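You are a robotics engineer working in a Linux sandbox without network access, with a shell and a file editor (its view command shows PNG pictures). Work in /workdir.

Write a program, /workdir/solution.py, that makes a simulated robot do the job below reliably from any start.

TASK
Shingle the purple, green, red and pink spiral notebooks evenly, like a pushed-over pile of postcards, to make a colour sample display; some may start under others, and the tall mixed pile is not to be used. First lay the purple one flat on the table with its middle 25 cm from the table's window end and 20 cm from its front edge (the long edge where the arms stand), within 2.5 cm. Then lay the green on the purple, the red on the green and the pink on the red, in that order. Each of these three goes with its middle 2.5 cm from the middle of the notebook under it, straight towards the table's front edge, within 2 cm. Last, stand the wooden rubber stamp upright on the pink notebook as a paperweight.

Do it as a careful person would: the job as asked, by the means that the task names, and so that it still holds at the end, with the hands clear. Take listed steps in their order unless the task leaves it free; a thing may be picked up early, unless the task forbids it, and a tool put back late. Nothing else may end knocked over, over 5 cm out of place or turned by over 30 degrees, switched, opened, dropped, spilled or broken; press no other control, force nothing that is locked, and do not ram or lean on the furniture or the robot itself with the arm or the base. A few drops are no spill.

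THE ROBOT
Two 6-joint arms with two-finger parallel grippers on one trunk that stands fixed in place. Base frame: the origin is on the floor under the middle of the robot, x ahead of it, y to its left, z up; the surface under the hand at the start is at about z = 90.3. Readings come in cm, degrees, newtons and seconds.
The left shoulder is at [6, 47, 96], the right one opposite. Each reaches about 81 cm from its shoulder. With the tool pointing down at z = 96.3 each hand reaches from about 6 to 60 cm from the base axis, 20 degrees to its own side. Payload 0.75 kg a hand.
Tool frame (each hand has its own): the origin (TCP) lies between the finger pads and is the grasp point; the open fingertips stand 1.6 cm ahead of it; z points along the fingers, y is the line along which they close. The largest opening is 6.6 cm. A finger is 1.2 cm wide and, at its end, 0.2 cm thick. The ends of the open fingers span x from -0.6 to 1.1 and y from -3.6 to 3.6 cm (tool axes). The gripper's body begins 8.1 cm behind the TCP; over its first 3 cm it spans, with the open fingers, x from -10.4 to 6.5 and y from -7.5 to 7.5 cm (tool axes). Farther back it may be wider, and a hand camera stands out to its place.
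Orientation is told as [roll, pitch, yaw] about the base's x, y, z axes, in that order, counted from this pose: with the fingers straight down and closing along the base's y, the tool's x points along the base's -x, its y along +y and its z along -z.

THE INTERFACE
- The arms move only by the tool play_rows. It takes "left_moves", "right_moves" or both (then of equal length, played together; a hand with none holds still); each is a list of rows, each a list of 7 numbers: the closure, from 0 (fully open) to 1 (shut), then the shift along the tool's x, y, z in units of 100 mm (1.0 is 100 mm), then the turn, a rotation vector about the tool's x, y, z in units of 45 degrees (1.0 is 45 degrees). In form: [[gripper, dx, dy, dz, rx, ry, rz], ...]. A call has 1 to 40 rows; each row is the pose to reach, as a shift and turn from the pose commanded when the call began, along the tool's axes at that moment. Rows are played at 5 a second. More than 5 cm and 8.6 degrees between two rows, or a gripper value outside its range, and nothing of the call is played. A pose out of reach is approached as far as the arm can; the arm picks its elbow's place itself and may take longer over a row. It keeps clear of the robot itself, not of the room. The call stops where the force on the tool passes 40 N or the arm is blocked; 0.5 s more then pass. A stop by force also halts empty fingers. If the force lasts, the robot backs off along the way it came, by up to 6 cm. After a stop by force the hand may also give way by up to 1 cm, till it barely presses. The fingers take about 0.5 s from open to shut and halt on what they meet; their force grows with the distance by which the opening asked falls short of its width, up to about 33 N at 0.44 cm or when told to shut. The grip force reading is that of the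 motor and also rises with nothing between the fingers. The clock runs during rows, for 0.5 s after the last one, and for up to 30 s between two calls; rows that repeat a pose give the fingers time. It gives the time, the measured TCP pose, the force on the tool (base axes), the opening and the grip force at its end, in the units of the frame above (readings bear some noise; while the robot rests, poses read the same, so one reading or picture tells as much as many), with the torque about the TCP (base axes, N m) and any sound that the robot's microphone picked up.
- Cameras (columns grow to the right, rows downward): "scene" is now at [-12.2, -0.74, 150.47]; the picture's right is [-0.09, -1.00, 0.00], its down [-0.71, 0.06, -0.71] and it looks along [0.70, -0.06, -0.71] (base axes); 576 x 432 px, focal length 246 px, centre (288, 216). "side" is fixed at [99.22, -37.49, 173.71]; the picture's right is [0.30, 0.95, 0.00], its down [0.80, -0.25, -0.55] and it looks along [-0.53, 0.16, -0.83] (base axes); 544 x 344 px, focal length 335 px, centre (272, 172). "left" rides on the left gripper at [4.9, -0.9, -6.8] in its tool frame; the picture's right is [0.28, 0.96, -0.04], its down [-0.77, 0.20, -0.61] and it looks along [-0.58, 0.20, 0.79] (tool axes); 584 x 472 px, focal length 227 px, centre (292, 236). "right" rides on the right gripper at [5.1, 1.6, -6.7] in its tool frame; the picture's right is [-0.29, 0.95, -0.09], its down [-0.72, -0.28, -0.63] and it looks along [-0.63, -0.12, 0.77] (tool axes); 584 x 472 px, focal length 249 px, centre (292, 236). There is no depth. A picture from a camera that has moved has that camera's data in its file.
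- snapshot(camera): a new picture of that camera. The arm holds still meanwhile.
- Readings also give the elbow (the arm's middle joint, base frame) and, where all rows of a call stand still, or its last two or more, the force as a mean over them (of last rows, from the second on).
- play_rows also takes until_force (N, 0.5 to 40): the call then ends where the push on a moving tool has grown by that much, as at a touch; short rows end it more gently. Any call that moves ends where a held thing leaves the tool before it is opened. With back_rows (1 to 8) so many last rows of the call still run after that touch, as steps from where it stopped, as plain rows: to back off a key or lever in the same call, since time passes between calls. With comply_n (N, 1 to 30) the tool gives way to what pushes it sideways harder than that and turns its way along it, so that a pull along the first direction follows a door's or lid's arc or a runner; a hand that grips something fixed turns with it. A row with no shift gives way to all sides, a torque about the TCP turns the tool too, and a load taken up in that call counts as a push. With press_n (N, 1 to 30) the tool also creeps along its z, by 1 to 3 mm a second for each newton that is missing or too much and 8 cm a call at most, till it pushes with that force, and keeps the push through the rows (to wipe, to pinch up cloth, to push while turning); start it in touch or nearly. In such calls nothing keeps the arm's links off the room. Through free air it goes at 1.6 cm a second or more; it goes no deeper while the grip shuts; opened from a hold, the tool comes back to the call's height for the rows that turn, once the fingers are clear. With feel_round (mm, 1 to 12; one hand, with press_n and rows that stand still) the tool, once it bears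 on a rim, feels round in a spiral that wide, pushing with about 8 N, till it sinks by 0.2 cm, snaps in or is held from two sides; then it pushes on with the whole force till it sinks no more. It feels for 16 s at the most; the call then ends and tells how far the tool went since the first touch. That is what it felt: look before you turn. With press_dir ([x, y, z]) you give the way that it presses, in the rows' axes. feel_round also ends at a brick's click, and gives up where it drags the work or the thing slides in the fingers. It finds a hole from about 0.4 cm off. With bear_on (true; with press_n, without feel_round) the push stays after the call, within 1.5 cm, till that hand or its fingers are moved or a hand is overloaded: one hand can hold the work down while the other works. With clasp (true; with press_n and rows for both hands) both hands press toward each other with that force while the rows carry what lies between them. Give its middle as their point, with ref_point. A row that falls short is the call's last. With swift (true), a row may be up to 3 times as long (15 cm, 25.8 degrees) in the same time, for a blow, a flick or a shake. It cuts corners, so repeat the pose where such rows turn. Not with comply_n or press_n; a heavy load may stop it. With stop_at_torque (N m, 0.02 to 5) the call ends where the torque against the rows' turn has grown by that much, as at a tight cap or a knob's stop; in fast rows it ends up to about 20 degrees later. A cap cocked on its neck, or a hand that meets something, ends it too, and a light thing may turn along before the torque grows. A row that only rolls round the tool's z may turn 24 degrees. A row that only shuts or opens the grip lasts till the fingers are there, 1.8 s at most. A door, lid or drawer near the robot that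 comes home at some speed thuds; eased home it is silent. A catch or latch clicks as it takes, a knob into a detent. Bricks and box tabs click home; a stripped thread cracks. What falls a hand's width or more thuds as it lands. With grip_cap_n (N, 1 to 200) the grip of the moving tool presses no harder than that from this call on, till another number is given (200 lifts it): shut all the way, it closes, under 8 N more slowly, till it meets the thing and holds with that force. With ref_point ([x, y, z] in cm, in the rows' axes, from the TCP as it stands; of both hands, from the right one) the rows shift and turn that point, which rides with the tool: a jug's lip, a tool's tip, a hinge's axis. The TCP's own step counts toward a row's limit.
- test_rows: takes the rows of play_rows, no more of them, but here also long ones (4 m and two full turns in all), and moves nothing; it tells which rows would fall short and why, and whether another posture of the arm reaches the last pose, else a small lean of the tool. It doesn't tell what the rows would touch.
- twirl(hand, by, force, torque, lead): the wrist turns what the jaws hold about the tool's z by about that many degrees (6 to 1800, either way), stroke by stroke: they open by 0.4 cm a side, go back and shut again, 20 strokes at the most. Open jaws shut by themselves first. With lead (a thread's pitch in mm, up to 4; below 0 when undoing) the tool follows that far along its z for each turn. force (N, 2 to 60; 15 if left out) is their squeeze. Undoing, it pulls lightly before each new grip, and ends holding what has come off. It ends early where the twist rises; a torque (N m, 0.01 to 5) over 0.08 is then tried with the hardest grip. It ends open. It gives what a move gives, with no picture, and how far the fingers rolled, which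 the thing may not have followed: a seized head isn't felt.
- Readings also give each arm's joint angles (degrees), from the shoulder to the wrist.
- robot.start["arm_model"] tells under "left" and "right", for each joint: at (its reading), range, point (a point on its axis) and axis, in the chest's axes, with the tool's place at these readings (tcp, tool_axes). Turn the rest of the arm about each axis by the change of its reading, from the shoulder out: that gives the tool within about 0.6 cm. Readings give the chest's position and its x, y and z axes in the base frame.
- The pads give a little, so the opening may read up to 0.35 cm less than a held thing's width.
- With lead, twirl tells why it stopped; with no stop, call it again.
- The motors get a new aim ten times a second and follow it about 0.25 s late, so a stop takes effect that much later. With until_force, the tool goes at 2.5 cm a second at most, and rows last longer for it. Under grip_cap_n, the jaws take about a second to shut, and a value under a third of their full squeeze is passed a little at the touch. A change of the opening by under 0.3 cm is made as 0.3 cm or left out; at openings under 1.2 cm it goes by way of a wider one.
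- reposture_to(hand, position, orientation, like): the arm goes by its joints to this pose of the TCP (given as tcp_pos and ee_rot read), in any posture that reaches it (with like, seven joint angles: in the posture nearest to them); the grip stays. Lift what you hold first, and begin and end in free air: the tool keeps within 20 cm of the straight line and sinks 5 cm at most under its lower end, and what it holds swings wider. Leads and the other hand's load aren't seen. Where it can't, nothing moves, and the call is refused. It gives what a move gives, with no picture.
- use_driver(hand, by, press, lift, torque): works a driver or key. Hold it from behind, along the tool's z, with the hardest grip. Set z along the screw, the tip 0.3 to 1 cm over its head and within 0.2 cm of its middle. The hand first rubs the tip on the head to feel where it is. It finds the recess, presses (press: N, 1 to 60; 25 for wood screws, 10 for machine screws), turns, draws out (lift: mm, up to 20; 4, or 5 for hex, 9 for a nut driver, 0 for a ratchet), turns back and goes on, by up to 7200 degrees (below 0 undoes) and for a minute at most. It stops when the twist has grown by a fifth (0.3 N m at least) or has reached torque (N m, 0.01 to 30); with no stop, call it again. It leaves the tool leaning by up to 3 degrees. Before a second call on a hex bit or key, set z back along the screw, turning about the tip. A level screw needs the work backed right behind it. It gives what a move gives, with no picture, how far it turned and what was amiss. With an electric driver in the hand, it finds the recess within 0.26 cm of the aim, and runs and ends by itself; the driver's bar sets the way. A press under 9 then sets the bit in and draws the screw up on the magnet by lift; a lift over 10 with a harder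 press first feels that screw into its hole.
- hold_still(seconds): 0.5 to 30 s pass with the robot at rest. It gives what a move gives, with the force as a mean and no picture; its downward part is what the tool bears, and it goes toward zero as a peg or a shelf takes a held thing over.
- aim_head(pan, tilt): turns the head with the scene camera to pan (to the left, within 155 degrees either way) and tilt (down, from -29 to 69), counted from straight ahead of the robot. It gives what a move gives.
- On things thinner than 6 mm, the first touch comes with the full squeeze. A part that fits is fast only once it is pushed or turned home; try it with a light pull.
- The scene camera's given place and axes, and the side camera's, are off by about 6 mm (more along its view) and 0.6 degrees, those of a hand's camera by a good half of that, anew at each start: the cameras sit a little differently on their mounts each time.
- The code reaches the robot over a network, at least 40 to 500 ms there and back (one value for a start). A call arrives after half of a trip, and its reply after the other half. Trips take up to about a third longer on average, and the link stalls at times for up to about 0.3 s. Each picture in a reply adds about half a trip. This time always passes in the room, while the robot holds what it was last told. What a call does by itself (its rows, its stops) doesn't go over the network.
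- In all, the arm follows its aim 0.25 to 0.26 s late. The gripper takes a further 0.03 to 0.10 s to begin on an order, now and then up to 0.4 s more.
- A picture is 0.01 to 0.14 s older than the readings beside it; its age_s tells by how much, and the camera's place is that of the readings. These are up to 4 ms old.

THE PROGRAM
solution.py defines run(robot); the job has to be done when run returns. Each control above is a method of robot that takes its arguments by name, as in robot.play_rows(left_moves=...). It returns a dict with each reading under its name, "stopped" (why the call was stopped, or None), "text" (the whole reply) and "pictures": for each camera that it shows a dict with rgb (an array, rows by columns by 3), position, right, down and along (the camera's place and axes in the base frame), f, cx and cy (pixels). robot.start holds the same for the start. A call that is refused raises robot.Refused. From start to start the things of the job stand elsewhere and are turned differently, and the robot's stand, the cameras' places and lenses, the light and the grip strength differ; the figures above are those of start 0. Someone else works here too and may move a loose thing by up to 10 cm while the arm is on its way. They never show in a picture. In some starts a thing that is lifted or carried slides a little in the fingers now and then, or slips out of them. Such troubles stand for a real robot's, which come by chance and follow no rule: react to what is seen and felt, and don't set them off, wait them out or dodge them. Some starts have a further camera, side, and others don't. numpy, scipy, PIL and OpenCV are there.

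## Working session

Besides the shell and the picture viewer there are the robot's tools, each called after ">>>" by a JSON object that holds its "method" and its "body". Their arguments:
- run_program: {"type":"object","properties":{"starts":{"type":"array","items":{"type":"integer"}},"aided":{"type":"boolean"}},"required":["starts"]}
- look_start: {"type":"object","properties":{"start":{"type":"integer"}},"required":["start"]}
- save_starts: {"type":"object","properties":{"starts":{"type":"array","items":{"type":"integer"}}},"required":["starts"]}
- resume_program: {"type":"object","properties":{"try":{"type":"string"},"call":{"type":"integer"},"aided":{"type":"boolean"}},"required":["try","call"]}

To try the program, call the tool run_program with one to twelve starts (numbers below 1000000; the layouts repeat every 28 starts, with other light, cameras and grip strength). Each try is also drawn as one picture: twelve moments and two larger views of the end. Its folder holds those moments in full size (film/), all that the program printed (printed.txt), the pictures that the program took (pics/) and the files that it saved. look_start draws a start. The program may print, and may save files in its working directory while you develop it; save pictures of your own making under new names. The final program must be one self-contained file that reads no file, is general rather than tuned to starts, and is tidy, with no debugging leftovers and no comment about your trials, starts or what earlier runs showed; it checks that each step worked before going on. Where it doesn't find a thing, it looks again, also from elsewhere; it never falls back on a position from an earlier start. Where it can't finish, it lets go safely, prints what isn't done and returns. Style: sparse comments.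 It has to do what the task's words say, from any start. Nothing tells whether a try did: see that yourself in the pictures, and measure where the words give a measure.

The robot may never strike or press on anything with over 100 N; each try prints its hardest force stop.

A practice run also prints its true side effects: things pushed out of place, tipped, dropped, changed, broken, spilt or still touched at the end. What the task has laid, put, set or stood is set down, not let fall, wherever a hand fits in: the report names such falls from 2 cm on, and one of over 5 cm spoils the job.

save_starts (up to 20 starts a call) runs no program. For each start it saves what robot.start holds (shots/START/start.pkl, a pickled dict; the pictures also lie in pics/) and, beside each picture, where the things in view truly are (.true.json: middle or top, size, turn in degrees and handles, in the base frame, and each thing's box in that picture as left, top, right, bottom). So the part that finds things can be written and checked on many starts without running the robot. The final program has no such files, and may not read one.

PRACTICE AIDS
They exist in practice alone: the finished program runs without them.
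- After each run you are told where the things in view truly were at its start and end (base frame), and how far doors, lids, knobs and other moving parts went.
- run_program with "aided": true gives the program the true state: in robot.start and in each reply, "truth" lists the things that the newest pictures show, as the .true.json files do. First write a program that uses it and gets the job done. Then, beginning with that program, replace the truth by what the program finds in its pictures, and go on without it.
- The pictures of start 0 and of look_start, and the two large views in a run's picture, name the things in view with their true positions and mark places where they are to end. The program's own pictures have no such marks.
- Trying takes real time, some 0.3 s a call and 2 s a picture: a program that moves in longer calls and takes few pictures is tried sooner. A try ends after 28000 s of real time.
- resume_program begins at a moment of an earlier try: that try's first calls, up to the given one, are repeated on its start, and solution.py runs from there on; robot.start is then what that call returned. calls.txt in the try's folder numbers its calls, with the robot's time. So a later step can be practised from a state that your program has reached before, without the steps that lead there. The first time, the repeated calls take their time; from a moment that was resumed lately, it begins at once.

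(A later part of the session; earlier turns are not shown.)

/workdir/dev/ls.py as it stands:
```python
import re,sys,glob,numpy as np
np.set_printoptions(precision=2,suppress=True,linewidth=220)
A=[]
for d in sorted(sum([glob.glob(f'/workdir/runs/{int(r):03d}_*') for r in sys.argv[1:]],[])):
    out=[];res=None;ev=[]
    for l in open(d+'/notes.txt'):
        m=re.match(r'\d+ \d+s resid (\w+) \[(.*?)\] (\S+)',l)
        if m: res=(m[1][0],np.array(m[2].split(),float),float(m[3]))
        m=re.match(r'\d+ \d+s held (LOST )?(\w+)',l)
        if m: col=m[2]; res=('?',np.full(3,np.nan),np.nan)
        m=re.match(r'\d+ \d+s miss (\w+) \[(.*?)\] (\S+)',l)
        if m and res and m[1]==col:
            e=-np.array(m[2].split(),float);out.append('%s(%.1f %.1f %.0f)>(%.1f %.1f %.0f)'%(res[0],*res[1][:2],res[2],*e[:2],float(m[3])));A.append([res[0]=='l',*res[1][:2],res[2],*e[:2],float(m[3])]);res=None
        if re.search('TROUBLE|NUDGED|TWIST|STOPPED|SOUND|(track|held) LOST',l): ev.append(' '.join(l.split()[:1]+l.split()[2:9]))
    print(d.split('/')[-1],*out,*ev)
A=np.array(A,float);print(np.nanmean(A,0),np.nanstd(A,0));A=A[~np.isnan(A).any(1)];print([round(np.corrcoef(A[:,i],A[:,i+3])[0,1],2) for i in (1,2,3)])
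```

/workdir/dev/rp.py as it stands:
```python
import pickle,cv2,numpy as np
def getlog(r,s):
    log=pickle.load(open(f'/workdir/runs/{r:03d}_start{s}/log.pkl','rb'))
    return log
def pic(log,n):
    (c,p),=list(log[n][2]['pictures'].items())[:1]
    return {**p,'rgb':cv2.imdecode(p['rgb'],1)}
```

>>> {"method": "run_program", "body": {"starts": [201,202,203,204,205,206], "aided": true}}

```text
start 201: the program ran to its end; ended at 401 s after 275 calls; force stops 0; side effects: none; picture: runs/023_start201/film.png
truly, at the start (base frame, cm): spiral notebook middle [38.6, -22.4, 91.6], turned -87.0 degrees; packing table window end top [53.9, -8.4, 90.5], turned -87.0 degrees; spiral notebook middle [40.1, -22.3, 90.8], turned -87.0 degrees; spiral notebook middle [37.1, 4.6, 91.6], turned -87.0 degrees; spiral notebook middle [38.6, 5.0, 90.8], turned -87.0 degrees; rubber stamp middle [59.1, -26.4, 94.4], turned 80.0 degrees; notebook cover middle [37.1, 4.7, 92.0], turned to -0.0 degrees (shut 0.0, open 185.0); notebook cover middle [38.6, -22.2, 92.0], turned to -0.0 degrees (shut 0.0, open 185.0); notebook cover middle [38.6, 4.8, 91.2], turned to -0.0 degrees (shut 0.0, open 185.0); notebook cover middle [40.1, -22.1, 91.2], turned to -0.0 degrees (shut 0.0, open 185.0); tape end middle [39.8, -55.6, 101.1], its own corners [[35.3, -54.7, 99.4], [35.5, -57.1, 99.4], [44.1, -56.6, 103.0], [44.0, -54.2, 103.0]], 100% lying open; tape reel middle [45.1, -55.4, 97.9], turned to 0.1 degrees (shut 0.0, open 360.0); wire nippers middle [61.7, -39.0, 91.0], turned -116.0 degrees; nipper handle middle [58.8, -42.0, 91.0], turned to -0.0 degrees (shut 0.0, open 16.0); tape dispenser middle [43.1, -55.5, 95.1], turned -87.0 degrees; ink pad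 middle [70.1, -4.2, 91.3], turned -38.0 degrees
truly, at the end (base frame, cm): spiral notebook middle [45.6, -9.3, 90.8], turned -84.0 degrees; packing table window end top [53.9, -8.4, 90.5], turned -87.0 degrees; spiral notebook middle [43.2, -9.7, 91.6], turned -84.0 degrees; spiral notebook middle [40.7, -10.1, 92.4], turned -84.0 degrees; spiral notebook middle [38.4, -9.9, 93.2], turned -82.0 degrees; rubber stamp middle [40.2, -10.4, 97.6], turned 107.0 degrees; tape end middle [39.8, -55.6, 101.1], its own corners [[35.3, -54.7, 99.4], [35.5, -57.1, 99.4], [44.1, -56.6, 103.0], [44.0, -54.2, 103.0]], 100% lying open; tape reel middle [45.1, -55.4, 97.9], turned to 0.1 degrees (shut 0.0, open 360.0); tape dispenser middle [43.1, -55.5, 95.1], turned -87.0 degrees; nipper handle middle [58.8, -42.0, 91.0], turned to -0.0 degrees (shut 0.0, open 16.0); notebook cover middle [38.4, -10.0, 93.6], turned to -0.0 degrees (shut 0.0, open 185.0); notebook cover middle [40.7, -9.9, 92.8], turned to -0.0 degrees (shut 0.0, open 185.0); wire nippers middle [61.7, -39.0, 91.0], turned -116.0 degrees; notebook cover middle [43.2, -9.5, 92.0], turned to -0.0 degrees (shut 0.0, open 185.0); notebook cover middle [45.6, -9.1, 91.2], turned to -0.0 degrees (shut 0.0, open 185.0); notebook cover middle [66.3, -57.1, 95.2], turned to -0.0 degrees (shut 0.0, open 185.0)
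truly, parts that move: notebook cover turns from 0 (shut) to 185 (open) degrees: -0 at the start, -0 to -0 on the way, -0 at the end; notebook cover turns from 0 (shut) to 185 (open) degrees: -0 at the start, -0 to -0 on the way, -0 at the end; notebook cover turns from 0 (shut) to 185 (open) degrees: -0 at the start, -0 to -0 on the way, -0 at the end; notebook cover turns from 0 (shut) to 185 (open) degrees: -0 at the start, -0 to -0 on the way, -0 at the end; tape reel turns from 0 (shut) to 360 (open) degrees: 0.1 at the start, 0.1 to 0.1 on the way, 0.1 at the end; nipper handle turns from 0 (shut) to 16 (open) degrees: -0 at the start, -0 to -0 on the way, -0 at the end; notebook cover turns from 0 (shut) to 185 (open) degrees: -0 at the start, -0 to -0 on the way, -0 at the end; notebook cover turns from 0 (shut) to 185 (open) degrees: -0 at the start, -0 to -0 on the way, -0 at the end
Done.

start 202: the program ran to its end; ended at 372 s after 240 calls; force stops 0; side effects: none; picture: runs/023_start202/film.png
truly, at the start (base frame, cm): spiral notebook middle [36.8, -25.8, 90.6], turned -92.0 degrees; packing table window end top [53.3, -13.2, 89.5], turned -92.0 degrees; spiral notebook middle [38.3, -25.8, 89.8], turned -92.0 degrees; spiral notebook middle [37.8, 1.2, 90.6], turned -92.0 degrees; spiral notebook middle [39.3, 1.5, 89.8], turned -92.0 degrees; rubber stamp middle [64.4, -22.6, 93.4], turned 103.0 degrees; notebook cover middle [37.8, 1.4, 91.0], turned to -0.0 degrees (shut 0.0, open 185.0); notebook cover middle [39.3, 1.3, 90.2], turned to -0.0 degrees (shut 0.0, open 185.0); notebook cover middle [36.8, -25.6, 91.0], turned to -0.0 degrees (shut 0.0, open 185.0); notebook cover middle [38.3, -25.6, 90.2], turned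 to -0.0 degrees (shut 0.0, open 185.0); tape end middle [34.9, -59.0, 100.1], its own corners [[30.5, -57.6, 98.4], [30.4, -60.0, 98.4], [39.1, -60.3, 102.0], [39.2, -57.9, 102.0]], 100% lying open; tape reel middle [40.2, -59.2, 96.9], turned to 0.1 degrees (shut 0.0, open 360.0); tape dispenser middle [38.2, -59.1, 94.1], turned -92.0 degrees; wire nippers middle [59.0, -46.2, 90.0], turned -87.0 degrees; nipper handle middle [57.8, -50.2, 90.0], turned to -0.0 degrees (shut 0.0, open 16.0)
truly, at the end (base frame, cm): spiral notebook middle [45.1, -13.2, 89.8], turned -91.0 degrees; packing table window end top [53.3, -13.2, 89.5], turned -92.0 degrees; spiral notebook middle [42.7, -13.4, 90.6], turned -90.0 degrees; spiral notebook middle [39.9, -13.4, 91.4], turned -91.0 degrees; spiral notebook middle [37.4, -13.2, 92.2], turned -90.0 degrees; rubber stamp middle [40.0, -13.4, 96.6], turned 124.0 degrees; tape end middle [34.9, -59.0, 100.1], its own corners [[30.5, -57.6, 98.4], [30.4, -60.0, 98.4], [39.1, -60.3, 102.0], [39.2, -57.9, 102.0]], 100% lying open; tape reel middle [40.2, -59.2, 96.9], turned to 0.1 degrees (shut 0.0, open 360.0); tape dispenser middle [38.2, -59.1, 94.1], turned -92.0 degrees; notebook cover middle [37.4, -13.3, 92.6], turned to -0.0 degrees (shut 0.0, open 185.0); wire nippers middle [59.0, -46.2, 90.0], turned -87.0 degrees; notebook cover middle [39.9, -13.2, 91.8], turned to -0.0 degrees (shut 0.0, open 185.0); nipper handle middle [57.8, -50.2, 90.0], turned to -0.0 degrees (shut 0.0, open 16.0); notebook cover middle [42.7, -13.2, 91.0], turned to -0.0 degrees (shut 0.0, open 185.0); notebook cover middle [45.1, -13.0, 90.2], turned to -0.0 degrees (shut 0.0, open 185.0); notebook cover middle [61.1, -62.9, 94.2], turned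 to -0.0 degrees (shut 0.0, open 185.0)
truly, parts that move: notebook cover turns from 0 (shut) to 185 (open) degrees: -0 at the start, -0 to -0 on the way, -0 at the end; notebook cover turns from 0 (shut) to 185 (open) degrees: -0 at the start, -0 to -0 on the way, -0 at the end; notebook cover turns from 0 (shut) to 185 (open) degrees: -0 at the start, -0 to -0 on the way, -0 at the end; notebook cover turns from 0 (shut) to 185 (open) degrees: -0 at the start, -0 to -0 on the way, -0 at the end; tape reel turns from 0 (shut) to 360 (open) degrees: 0.1 at the start, 0.1 to 0.1 on the way, 0.1 at the end; nipper handle turns from 0 (shut) to 16 (open) degrees: -0 at the start, -0 to -0 on the way, -0 at the end; notebook cover turns from 0 (shut) to 185 (open) degrees: -0 at the start, -0 to -0 on the way, -0 at the end; notebook cover turns from 0 (shut) to 185 (open) degrees: -0 at the start, -0 to -0 on the way, -0 at the end
Done.

start 203: the program ran to its end; ended at 321 s after 228 calls; force stops 0; side effects: none; picture: runs/023_start203/film.png
truly, at the start (base frame, cm): spiral notebook middle [42.8, -3.0, 91.3], turned -91.0 degrees; packing table window end top [59.1, 9.9, 90.2], turned -91.0 degrees; spiral notebook middle [44.3, -3.0, 90.5], turned -91.0 degrees; spiral notebook middle [43.3, 24.0, 91.3], turned -91.0 degrees; spiral notebook middle [44.8, 24.3, 90.5], turned -91.0 degrees; rubber stamp middle [60.4, -10.6, 94.1], turned -59.0 degrees; notebook cover middle [42.8, -2.8, 91.7], turned to -0.0 degrees (shut 0.0, open 185.0); notebook cover middle [43.3, 24.2, 91.7], turned to -0.0 degrees (shut 0.0, open 185.0); notebook cover middle [44.3, -2.8, 90.9], turned to -0.0 degrees (shut 0.0, open 185.0); notebook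 cover middle [44.8, 24.2, 90.9], turned to -0.0 degrees (shut 0.0, open 185.0); tape end middle [41.6, -36.2, 100.7], its own corners [[37.2, -34.9, 99.0], [37.2, -37.3, 99.0], [45.8, -37.5, 102.7], [45.9, -35.1, 102.7]], 100% lying open; tape reel middle [46.9, -36.3, 97.5], turned to 0.1 degrees (shut 0.0, open 360.0); tape dispenser middle [44.9, -36.3, 94.8], turned -91.0 degrees
truly, at the end (base frame, cm): spiral notebook middle [50.7, 9.6, 90.5], turned -93.0 degrees; packing table window end top [59.1, 9.9, 90.2], turned -91.0 degrees; spiral notebook middle [48.2, 9.6, 91.3], turned -89.0 degrees; spiral notebook middle [45.7, 9.8, 92.1], turned -92.0 degrees; spiral notebook middle [43.2, 10.2, 92.9], turned -92.0 degrees; rubber stamp middle [45.7, 9.8, 97.2], turned -38.0 degrees; tape end middle [41.6, -36.2, 100.7], its own corners [[37.2, -34.9, 99.0], [37.2, -37.3, 99.0], [45.8, -37.5, 102.7], [45.9, -35.1, 102.7]], 100% lying open; tape reel middle [46.9, -36.3, 97.5], turned to 0.1 degrees (shut 0.0, open 360.0); tape dispenser middle [44.9, -36.3, 94.8], turned -91.0 degrees; wrapping film sheet middle [43.3, -60.1, 90.2], its own corners [[31.6, -42.7, 90.2], [29.5, -76.0, 90.2], [55.0, -77.6, 90.2], [57.1, -44.3, 90.2]], 100% lying open; wrapping film sheet middle [43.4, -60.2, 90.2], its own corners [[31.5, -42.9, 90.2], [29.7, -76.2, 90.2], [55.3, -77.6, 90.2], [57.1, -44.3, 90.2]], 100% lying open; wrapping film sheet middle [43.5, -60.5, 90.2], its own corners [[31.5, -43.2, 90.2], [29.9, -76.5, 90.2], [55.5, -77.8, 90.2], [57.1, -44.4, 90.2]], 100% lying open; notebook cover middle [43.2, 10.0, 93.3], turned to -0.0 degrees (shut 0.0, open 185.0); notebook cover middle [66.0, -46.1, 95.7], turned to -0.0 degrees (shut 0.0, open 185.0); spiral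 notebook middle [66.1, -46.2, 95.3], turned -63.0 degrees; notebook cover middle [45.7, 9.9, 92.5], turned to -0.0 degrees (shut 0.0, open 185.0)
truly, parts that move: notebook cover turns from 0 (shut) to 185 (open) degrees: -0 at the start, -0 to -0 on the way, -0 at the end; notebook cover turns from 0 (shut) to 185 (open) degrees: -0 at the start, -0 to -0 on the way, -0 at the end; notebook cover turns from 0 (shut) to 185 (open) degrees: -0 at the start, -0 to -0 on the way, -0 at the end; notebook cover turns from 0 (shut) to 185 (open) degrees: -0 at the start, -0 to -0 on the way, -0 at the end; tape reel turns from 0 (shut) to 360 (open) degrees: 0.1 at the start, 0.1 to 0.1 on the way, 0.1 at the end; notebook cover turns from 0 (shut) to 185 (open) degrees: -0 at the start, -0 to -0 on the way, -0 at the end; nipper handle turns from 0 (shut) to 16 (open) degrees: -0 at the start, -0 to -0 on the way, -0 at the end; notebook cover turns from 0 (shut) to 185 (open) degrees: -0 at the start, -0 to -0 on the way, -0 at the end
Done.

start 204: the program ran to its end; ended at 396 s after 221 calls; force stops 0; side effects: none; picture: runs/023_start204/film.png
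truly, at the start (base frame, cm): spiral notebook middle [35.2, -28.0, 91.8], turned -91.0 degrees; packing table window end top [51.5, -15.3, 90.7], turned -91.0 degrees; spiral notebook middle [36.7, -28.1, 91.0], turned -91.0 degrees; spiral notebook middle [35.9, -1.0, 91.8], turned -91.0 degrees; spiral notebook middle [37.4, -0.7, 91.0], turned -91.0 degrees; rubber stamp middle [57.5, -16.7, 94.6], turned -81.0 degrees; notebook cover middle [35.9, -0.9, 92.2], turned to -0.0 degrees (shut 0.0, open 185.0); notebook cover middle [37.4, -0.9, 91.4], turned to -0.0 degrees (shut 0.0, open 185.0); tape end middle [33.7, -61.2, 101.3], its own corners [[29.3, -59.9, 99.6], [29.3, -62.3, 99.6], [37.9, -62.6, 103.2], [38.0, -60.2, 103.2]], 100% lying open; tape reel middle [39.1, -61.4, 98.0], turned to 0.1 degrees (shut 0.0, open 360.0); tape dispenser middle [37.1, -61.4, 95.3], turned -92.0 degrees; notebook cover middle [35.2, -27.9, 92.2], turned to -0.0 degrees (shut 0.0, open 185.0); notebook cover middle [36.7, -27.9, 91.4], turned to -0.0 degrees (shut 0.0, open 185.0); nipper handle middle [61.3, -56.4, 91.2], turned to -0.0 degrees (shut 0.0, open 16.0); wire nippers middle [64.0, -53.2, 91.2], turned -110.0 degrees; notebook cover middle [60.0, -64.8, 95.4], turned to -0.0 degrees (shut 0.0, open 185.0)
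truly, at the end (base frame, cm): spiral notebook middle [43.3, -14.9, 91.0], turned -91.0 degrees; packing table window end top [51.5, -15.3, 90.7], turned -91.0 degrees; spiral notebook middle [41.3, -14.8, 91.8], turned -91.0 degrees; spiral notebook middle [39.1, -14.9, 92.6], turned -91.0 degrees; spiral notebook middle [36.3, -14.6, 93.4], turned -91.0 degrees; rubber stamp middle [38.3, -15.0, 97.8], turned -67.0 degrees; tape end middle [33.7, -61.2, 101.3], its own corners [[29.3, -59.9, 99.6], [29.3, -62.3, 99.6], [37.9, -62.6, 103.2], [38.0, -60.2, 103.2]], 100% lying open; tape reel middle [39.1, -61.4, 98.0], turned to 0.1 degrees (shut 0.0, open 360.0); tape dispenser middle [37.1, -61.4, 95.3], turned -92.0 degrees; notebook cover middle [36.3, -14.7, 93.8], turned to -0.0 degrees (shut 0.0, open 185.0); notebook cover middle [39.1, -14.7, 93.0], turned to -0.0 degrees (shut 0.0, open 185.0); notebook cover middle [41.3, -14.6, 92.2], turned to -0.0 degrees (shut 0.0, open 185.0); notebook cover middle [43.4, -14.7, 91.4], turned to -0.0 degrees (shut 0.0, open 185.0); nipper handle middle [61.3, -56.4, 91.2], turned to -0.0 degrees (shut 0.0, open 16.0); wire nippers middle [64.0, -53.2, 91.2], turned -110.0 degrees; notebook cover middle [60.0, -64.8, 95.4], turned to -0.0 degrees (shut 0.0, open 185.0)
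truly, parts that move: notebook cover turns from 0 (shut) to 185 (open) degrees: -0 at the start, -0 to -0 on the way, -0 at the end; notebook cover turns from 0 (shut) to 185 (open) degrees: -0 at the start, -0 to -0 on the way, -0 at the end; tape reel turns from 0 (shut) to 360 (open) degrees: 0.1 at the start, 0.1 to 0.1 on the way, 0.1 at the end; notebook cover turns from 0 (shut) to 185 (open) degrees: -0 at the start, -0 to -0 on the way, -0 at the end; notebook cover turns from 0 (shut) to 185 (open) degrees: -0 at the start, -0 to -0 on the way, -0 at the end; nipper handle turns from 0 (shut) to 16 (open) degrees: -0 at the start, -0 to -0 on the way, -0 at the end; notebook cover turns from 0 (shut) to 185 (open) degrees: -0 at the start, -0 to -0 on the way, -0 at the end; notebook cover turns from 0 (shut) to 185 (open) degrees: -0 at the start, -0 to -0 on the way, -0 at the end
Done.

start 205: the program ran to its end; ended at 420 s after 271 calls; force stops 0; side effects: none; picture: runs/023_start205/film.png
truly, at the start (base frame, cm): spiral notebook middle [35.2, -26.1, 90.2], turned -91.0 degrees; packing table window end top [51.4, -13.2, 89.0], turned -91.0 degrees; spiral notebook middle [36.7, -26.1, 89.4], turned -91.0 degrees; spiral notebook middle [35.8, 0.9, 90.2], turned -91.0 degrees; spiral notebook middle [37.3, 1.2, 89.4], turned -91.0 degrees; rubber stamp middle [54.2, -12.8, 92.9], turned -141.0 degrees; notebook cover middle [35.8, 1.1, 90.6], turned to -0.0 degrees (shut 0.0, open 185.0); notebook cover middle [37.3, 1.1, 89.8], turned to -0.0 degrees (shut 0.0, open 185.0); notebook cover middle [35.2, -25.9, 90.6], turned to -0.0 degrees (shut 0.0, open 185.0); notebook cover middle [36.7, -25.9, 89.8], turned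 to -0.0 degrees (shut 0.0, open 185.0); tape end middle [33.7, -59.3, 99.6], its own corners [[29.4, -58.0, 97.9], [29.3, -60.4, 97.9], [38.0, -60.6, 101.6], [38.1, -58.2, 101.6]], 100% lying open; ink pad middle [68.6, -2.9, 89.8], turned -124.0 degrees; wire nippers middle [55.5, -45.9, 89.5], turned -78.0 degrees; tape reel middle [39.1, -59.4, 96.4], turned to 0.1 degrees (shut 0.0, open 360.0); tape dispenser middle [37.1, -59.4, 93.6], turned -92.0 degrees
truly, at the end (base frame, cm): spiral notebook middle [43.6, -13.7, 89.4], turned -88.0 degrees; packing table window end top [51.4, -13.2, 89.0], turned -91.0 degrees; spiral notebook middle [41.6, -14.0, 90.2], turned -89.0 degrees; spiral notebook middle [39.2, -14.1, 91.0], turned -87.0 degrees; spiral notebook middle [36.6, -13.7, 91.7], turned -89.0 degrees; rubber stamp middle [38.5, -14.4, 96.1], turned -131.0 degrees; tape end middle [33.7, -59.3, 99.6], its own corners [[29.4, -58.0, 97.9], [29.3, -60.4, 97.9], [38.0, -60.6, 101.6], [38.1, -58.2, 101.6]], 100% lying open; tape reel middle [39.1, -59.4, 96.4], turned to 0.1 degrees (shut 0.0, open 360.0); tape dispenser middle [37.1, -59.4, 93.6], turned -92.0 degrees; wire nippers middle [55.5, -45.9, 89.5], turned -78.0 degrees; nipper handle middle [55.0, -50.0, 89.5], turned to -0.0 degrees (shut 0.0, open 16.0); notebook cover middle [36.6, -13.9, 92.1], turned to -0.0 degrees (shut 0.0, open 185.0); notebook cover middle [39.2, -13.9, 91.4], turned to -0.0 degrees (shut 0.0, open 185.0); notebook cover middle [41.6, -13.8, 90.6], turned to -0.0 degrees (shut 0.0, open 185.0); notebook cover middle [43.6, -13.6, 89.8], turned to -0.0 degrees (shut 0.0, open 185.0); notebook cover middle [60.1, -62.8, 93.7], turned to -0.0 degrees (shut 0.0, open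 185.0)
truly, parts that move: notebook cover turns from 0 (shut) to 185 (open) degrees: -0 at the start, -0 to -0 on the way, -0 at the end; notebook cover turns from 0 (shut) to 185 (open) degrees: -0 at the start, -0 to -0 on the way, -0 at the end; notebook cover turns from 0 (shut) to 185 (open) degrees: -0 at the start, -0 to -0 on the way, -0 at the end; notebook cover turns from 0 (shut) to 185 (open) degrees: -0 at the start, -0 to -0 on the way, -0 at the end; tape reel turns from 0 (shut) to 360 (open) degrees: 0.1 at the start, 0.1 to 0.1 on the way, 0.1 at the end; nipper handle turns from 0 (shut) to 16 (open) degrees: -0 at the start, -0 to -0 on the way, -0 at the end; notebook cover turns from 0 (shut) to 185 (open) degrees: -0 at the start, -0 to -0 on the way, -0 at the end; notebook cover turns from 0 (shut) to 185 (open) degrees: -0 at the start, -0 to -0 on the way, -0 at the end
Done.

start 206: the program ran to its end; ended at 415 s after 248 calls; force stops 0; side effects: none; picture: runs/023_start206/film.png
truly, at the start (base frame, cm): spiral notebook middle [36.9, -23.9, 91.0], turned -87.0 degrees; packing table window end top [52.1, -9.8, 89.9], turned -87.0 degrees; spiral notebook middle [38.4, -23.9, 90.2], turned -87.0 degrees; spiral notebook middle [35.4, 3.0, 91.0], turned -87.0 degrees; spiral notebook middle [36.8, 3.5, 90.2], turned -87.0 degrees; rubber stamp middle [60.4, -14.5, 93.7], turned 169.0 degrees; notebook cover middle [35.3, 3.2, 91.4], turned to -0.0 degrees (shut 0.0, open 185.0); notebook cover middle [36.8, 3.3, 90.6], turned to -0.0 degrees (shut 0.0, open 185.0); notebook cover middle [36.9, -23.8, 91.4], turned to -0.0 degrees (shut 0.0, open 185.0); notebook cover middle [38.4, -23.7, 90.6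], turned to -0.0 degrees (shut 0.0, open 185.0); ink pad middle [65.0, -1.1, 90.7], turned -139.0 degrees; tape end middle [38.2, -57.2, 100.4], its own corners [[33.8, -56.2, 98.7], [33.9, -58.6, 98.7], [42.6, -58.1, 102.4], [42.4, -55.7, 102.4]], 100% lying open; tape reel middle [43.6, -56.9, 97.2], turned to 0.1 degrees (shut 0.0, open 360.0); tape dispenser middle [41.6, -57.0, 94.4], turned -87.0 degrees
truly, at the end (base frame, cm): spiral notebook middle [43.8, -10.6, 90.2], turned -85.0 degrees; packing table window end top [52.1, -9.8, 89.9], turned -87.0 degrees; spiral notebook middle [41.4, -10.8, 91.0], turned -86.0 degrees; spiral notebook middle [39.1, -11.3, 91.8], turned -86.0 degrees; spiral notebook middle [36.7, -11.3, 92.6], turned -85.0 degrees; rubber stamp middle [38.3, -11.2, 96.9], turned -174.0 degrees; tape end middle [38.2, -57.2, 100.4], its own corners [[33.8, -56.2, 98.7], [33.9, -58.6, 98.7], [42.6, -58.1, 102.4], [42.4, -55.7, 102.4]], 100% lying open; tape reel middle [43.6, -56.9, 97.2], turned to 0.1 degrees (shut 0.0, open 360.0); tape dispenser middle [41.6, -57.0, 94.4], turned -87.0 degrees; notebook cover middle [36.7, -11.4, 93.0], turned to -0.0 degrees (shut 0.0, open 185.0); notebook cover middle [39.1, -11.1, 92.2], turned to -0.0 degrees (shut 0.0, open 185.0); notebook cover middle [41.4, -10.7, 91.4], turned to -0.0 degrees (shut 0.0, open 185.0); notebook cover middle [43.8, -10.4, 90.6], turned to -0.0 degrees (shut 0.0, open 185.0); wire nippers middle [66.2, -48.8, 90.3], turned -82.0 degrees; notebook cover middle [64.7, -58.5, 94.6], turned to -0.0 degrees (shut 0.0, open 185.0); spiral notebook middle [64.7, -58.4, 94.2], turned -80.0 degrees
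truly, parts that move: notebook cover turns from 0 (shut) to 185 (open) degrees: -0 at the start, -0 to -0 on the way, -0 at the end; notebook cover turns from 0 (shut) to 185 (open) degrees: -0 at the start, -0 to -0 on the way, -0 at the end; notebook cover turns from 0 (shut) to 185 (open) degrees: -0 at the start, -0 to -0 on the way, -0 at the end; notebook cover turns from 0 (shut) to 185 (open) degrees: -0 at the start, -0 to -0 on the way, -0 at the end; tape reel turns from 0 (shut) to 360 (open) degrees: 0.1 at the start, 0.1 to 0.1 on the way, 0.1 at the end; notebook cover turns from 0 (shut) to 185 (open) degrees: -0 at the start, -0 to -0 on the way, -0 at the end; nipper handle turns from 0 (shut) to 16 (open) degrees: -0 at the start, -0 to -0 on the way, -0 at the end; notebook cover turns from 0 (shut) to 185 (open) degrees: -0 at the start, -0 to -0 on the way, -0 at the end
Done.
```

```bash
cd /workdir/dev && python3 fin.py 23; python3 ls.py 23
```

```text
23 201 (-0.3 -0.4 y3 t0) (0.1 -0.3 y3 t0) (-0.0 -0.3 y3 t0) (0.2 0.3 y5 t0) stamp [ 1.8 -0.6  4.4] 0
23 202 (-0.2 -0.3 y1 t0) (0.1 -0.3 y2 t0) (-0.3 -0.1 y1 t0) (-0.0 0.1 y2 t0) stamp [ 2.6 -0.1  4.4] 0
23 203 (-0.4 -0.5 y-2 t0) (0.0 -0.0 y2 t0) (-0.0 0.2 y-1 t0) (-0.0 0.4 y-1 t0) stamp [ 2.5 -0.4  4.3] 0
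23 204 (-0.2 0.2 y0 t0) (0.5 0.0 y0 t0) (0.3 -0.2 y0 t0) (-0.3 0.2 y0 t0) stamp [ 2.  -0.3  4.4] 0
23 205 (0.2 -0.7 y3 t0) (0.5 -0.3 y2 t0) (0.1 -0.2 y4 t0) (-0.1 0.3 y2 t0) stamp [ 1.9 -0.7  4.4] 0
23 206 (-0.3 -0.3 y2 t0) (0.1 -0.1 y1 t0) (0.2 -0.4 y1 t0) (0.1 0.1 y2 t0) stamp [1.6 0.  4.3] 0
[0.01, -0.1, 1.55] [0.24, 0.28, 1.56]
023_start201 r(0.3 0.1 1)>(-0.5 -0.2 3) r(0.2 0.0 1)>(-0.0 -0.3 3) r(0.1 0.2 1)>(-0.6 -0.1 4) r(-0.0 -0.1 1)>(-0.4 0.0 4) 188 NUDGED right tip [ 8.12 -25.65 0.56] 244 NUDGED right tip [ 5.85 -25.75 0.61]
023_start202 r(0.6 0.1 -0)>(-0.3 -0.1 2) r(0.3 -0.0 1)>(0.0 -0.3 2) r(0.3 0.1 0)>(-0.2 -0.1 1) r(0.5 -0.1 1)>(-0.1 -0.2 2)
023_start203 l(0.1 -0.1 -2)>(-0.5 -0.2 -2) l(0.1 -0.1 0)>(-0.1 -0.0 2) l(0.4 0.1 -0)>(-0.0 0.1 -1) l(0.6 -0.0 -1)>(0.1 -0.0 -2)
023_start204 r(0.3 0.3 2)>(0.1 -0.0 1) r(0.3 0.3 1)>(0.3 0.0 -0) r(0.0 -0.3 1)>(-0.6 -0.1 1) r(0.2 -0.3 0)>(-0.1 -0.1 1) 154 NUDGED right tip [ 9.12 -25.04 0.71]
023_start205 r(0.3 -0.1 1)>(0.0 -0.3 4) r(0.0 0.2 1)>(-0.6 -0.3 4) r(-0.0 0.1 -1)>(-0.4 -0.2 3) r(-0.1 0.1 -0)>(0.0 -0.0 2) 112 NUDGED right tip [ 11.27 -25.67 0.56] 206 NUDGED right tip [ 8.86 -25.88 0.53]
023_start206 r(0.3 -0.0 -0)>(-0.5 -0.1 2) r(0.4 0.0 -1)>(-0.1 -0.1 0) r(-0.0 -0.1 -0)>(-0.5 -0.2 1) r(0.7 -0.2 -1)>(0.1 -0.2 1) 184 NUDGED right tip [ 8.26 -25.44 0.63]
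[ 0.17  0.25  0.01  0.14 -0.2  -0.13  1.66] [0.37 0.22 0.15 0.79 0.27 0.11 1.67]
[np.float64(0.55), np.float64(0.16), np.float64(0.55)]
```

```bash
cd /workdir/dev; ls; wc -l p1.py p2.py p3.py; cat build.py; cat lint.py
```

```text
base0.py
build.py
dv.py
e1.py
e2.py
e3.py
e4.py
e5.py
ev.sh
fin.py
lint.py
ls.py
lv.py
mont.py
nd.sh
nn.sh
nv.sh
p1.py
p1_c.py
p2.py
p2_b.py
p2_old.py
p3.py
p3_b.py
p3_c.py
p3_old.py
q.py
rp.py
spy.py
summ.py
summ2.py
t1.py
t10.py
t11.py
t12.py
t13.py
t14.py
t15.py
t16.py
t17.py
t18.py
t19.py
t2.py
t20.py
t21.py
t22.py
t23.py
t24.py
t25.py
t26.py
t27.py
t28.py
t29.py
t3.py
t30.py
t31.py
t32.py
t4.py
t5.py
t6.py
t7.py
t8.py
t9.py
t_ik.py
tl.py
util.py
w0.py
w1.py
w2.py
w3.py
w4.py
w5.py
  455 p1.py
  246 p2.py
  486 p3.py
 1187 total
import sys,re
dev=len(sys.argv)>1
s=''
for f in ('p1','p2','p3'):
    for l in open(f'/workdir/dev/{f}.py'):
        if re.match(r'from p\d import',l): continue
        if l.rstrip().endswith('#DEV') and not dev: continue
        s+=l
if dev: s+=open('/workdir/dev/spy.py').read()
for f in sys.argv[2:]: s+=open(f).read()
open('/workdir/solution.py','w').write(s)
compile(s,'solution.py','exec');print(len(s.splitlines()),'lines')
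import ast,sys,builtins,re
src=open('/workdir/solution.py').read();t=ast.parse(src)
defs={n.name for n in ast.walk(t) if isinstance(n,(ast.FunctionDef,ast.ClassDef))}
st={n.id for n in ast.walk(t) if isinstance(n,ast.Name) and isinstance(n.ctx,ast.Store)}|{n.arg for n in ast.walk(t) if isinstance(n,ast.arg)}|{(a.asname or a.name) for n in ast.walk(t) if isinstance(n,(ast.Import,ast.ImportFrom)) for a in n.names}|{n.name for n in ast.walk(t) if isinstance(n,ast.ExceptHandler) and n.name}
ld={n.id for n in ast.walk(t) if isinstance(n,ast.Name) and isinstance(n.ctx,ast.Load)};at={n.attr for n in ast.walk(t) if isinstance(n,ast.Attribute) and isinstance(n.ctx,ast.Load)}
sa={n.attr for n in ast.walk(t) if isinstance(n,ast.Attribute) and isinstance(n.ctx,ast.Store)}
print('undefined',ld-defs-st-set(dir(builtins)));print('unused',(defs|st|sa)-ld-at-{'_','__init__'})
print('attrs',{n.attr for n in ast.walk(t) if isinstance(n,ast.Attribute) and isinstance(n.value,ast.Name) and n.value.id in('self','arm','pinch','grip','job','book','view','pose')}-defs-sa-st)
print('long',[i+1 for i,l in enumerate(src.splitlines()) if len(l)>120 and '#DEV' not in l][:20])
```

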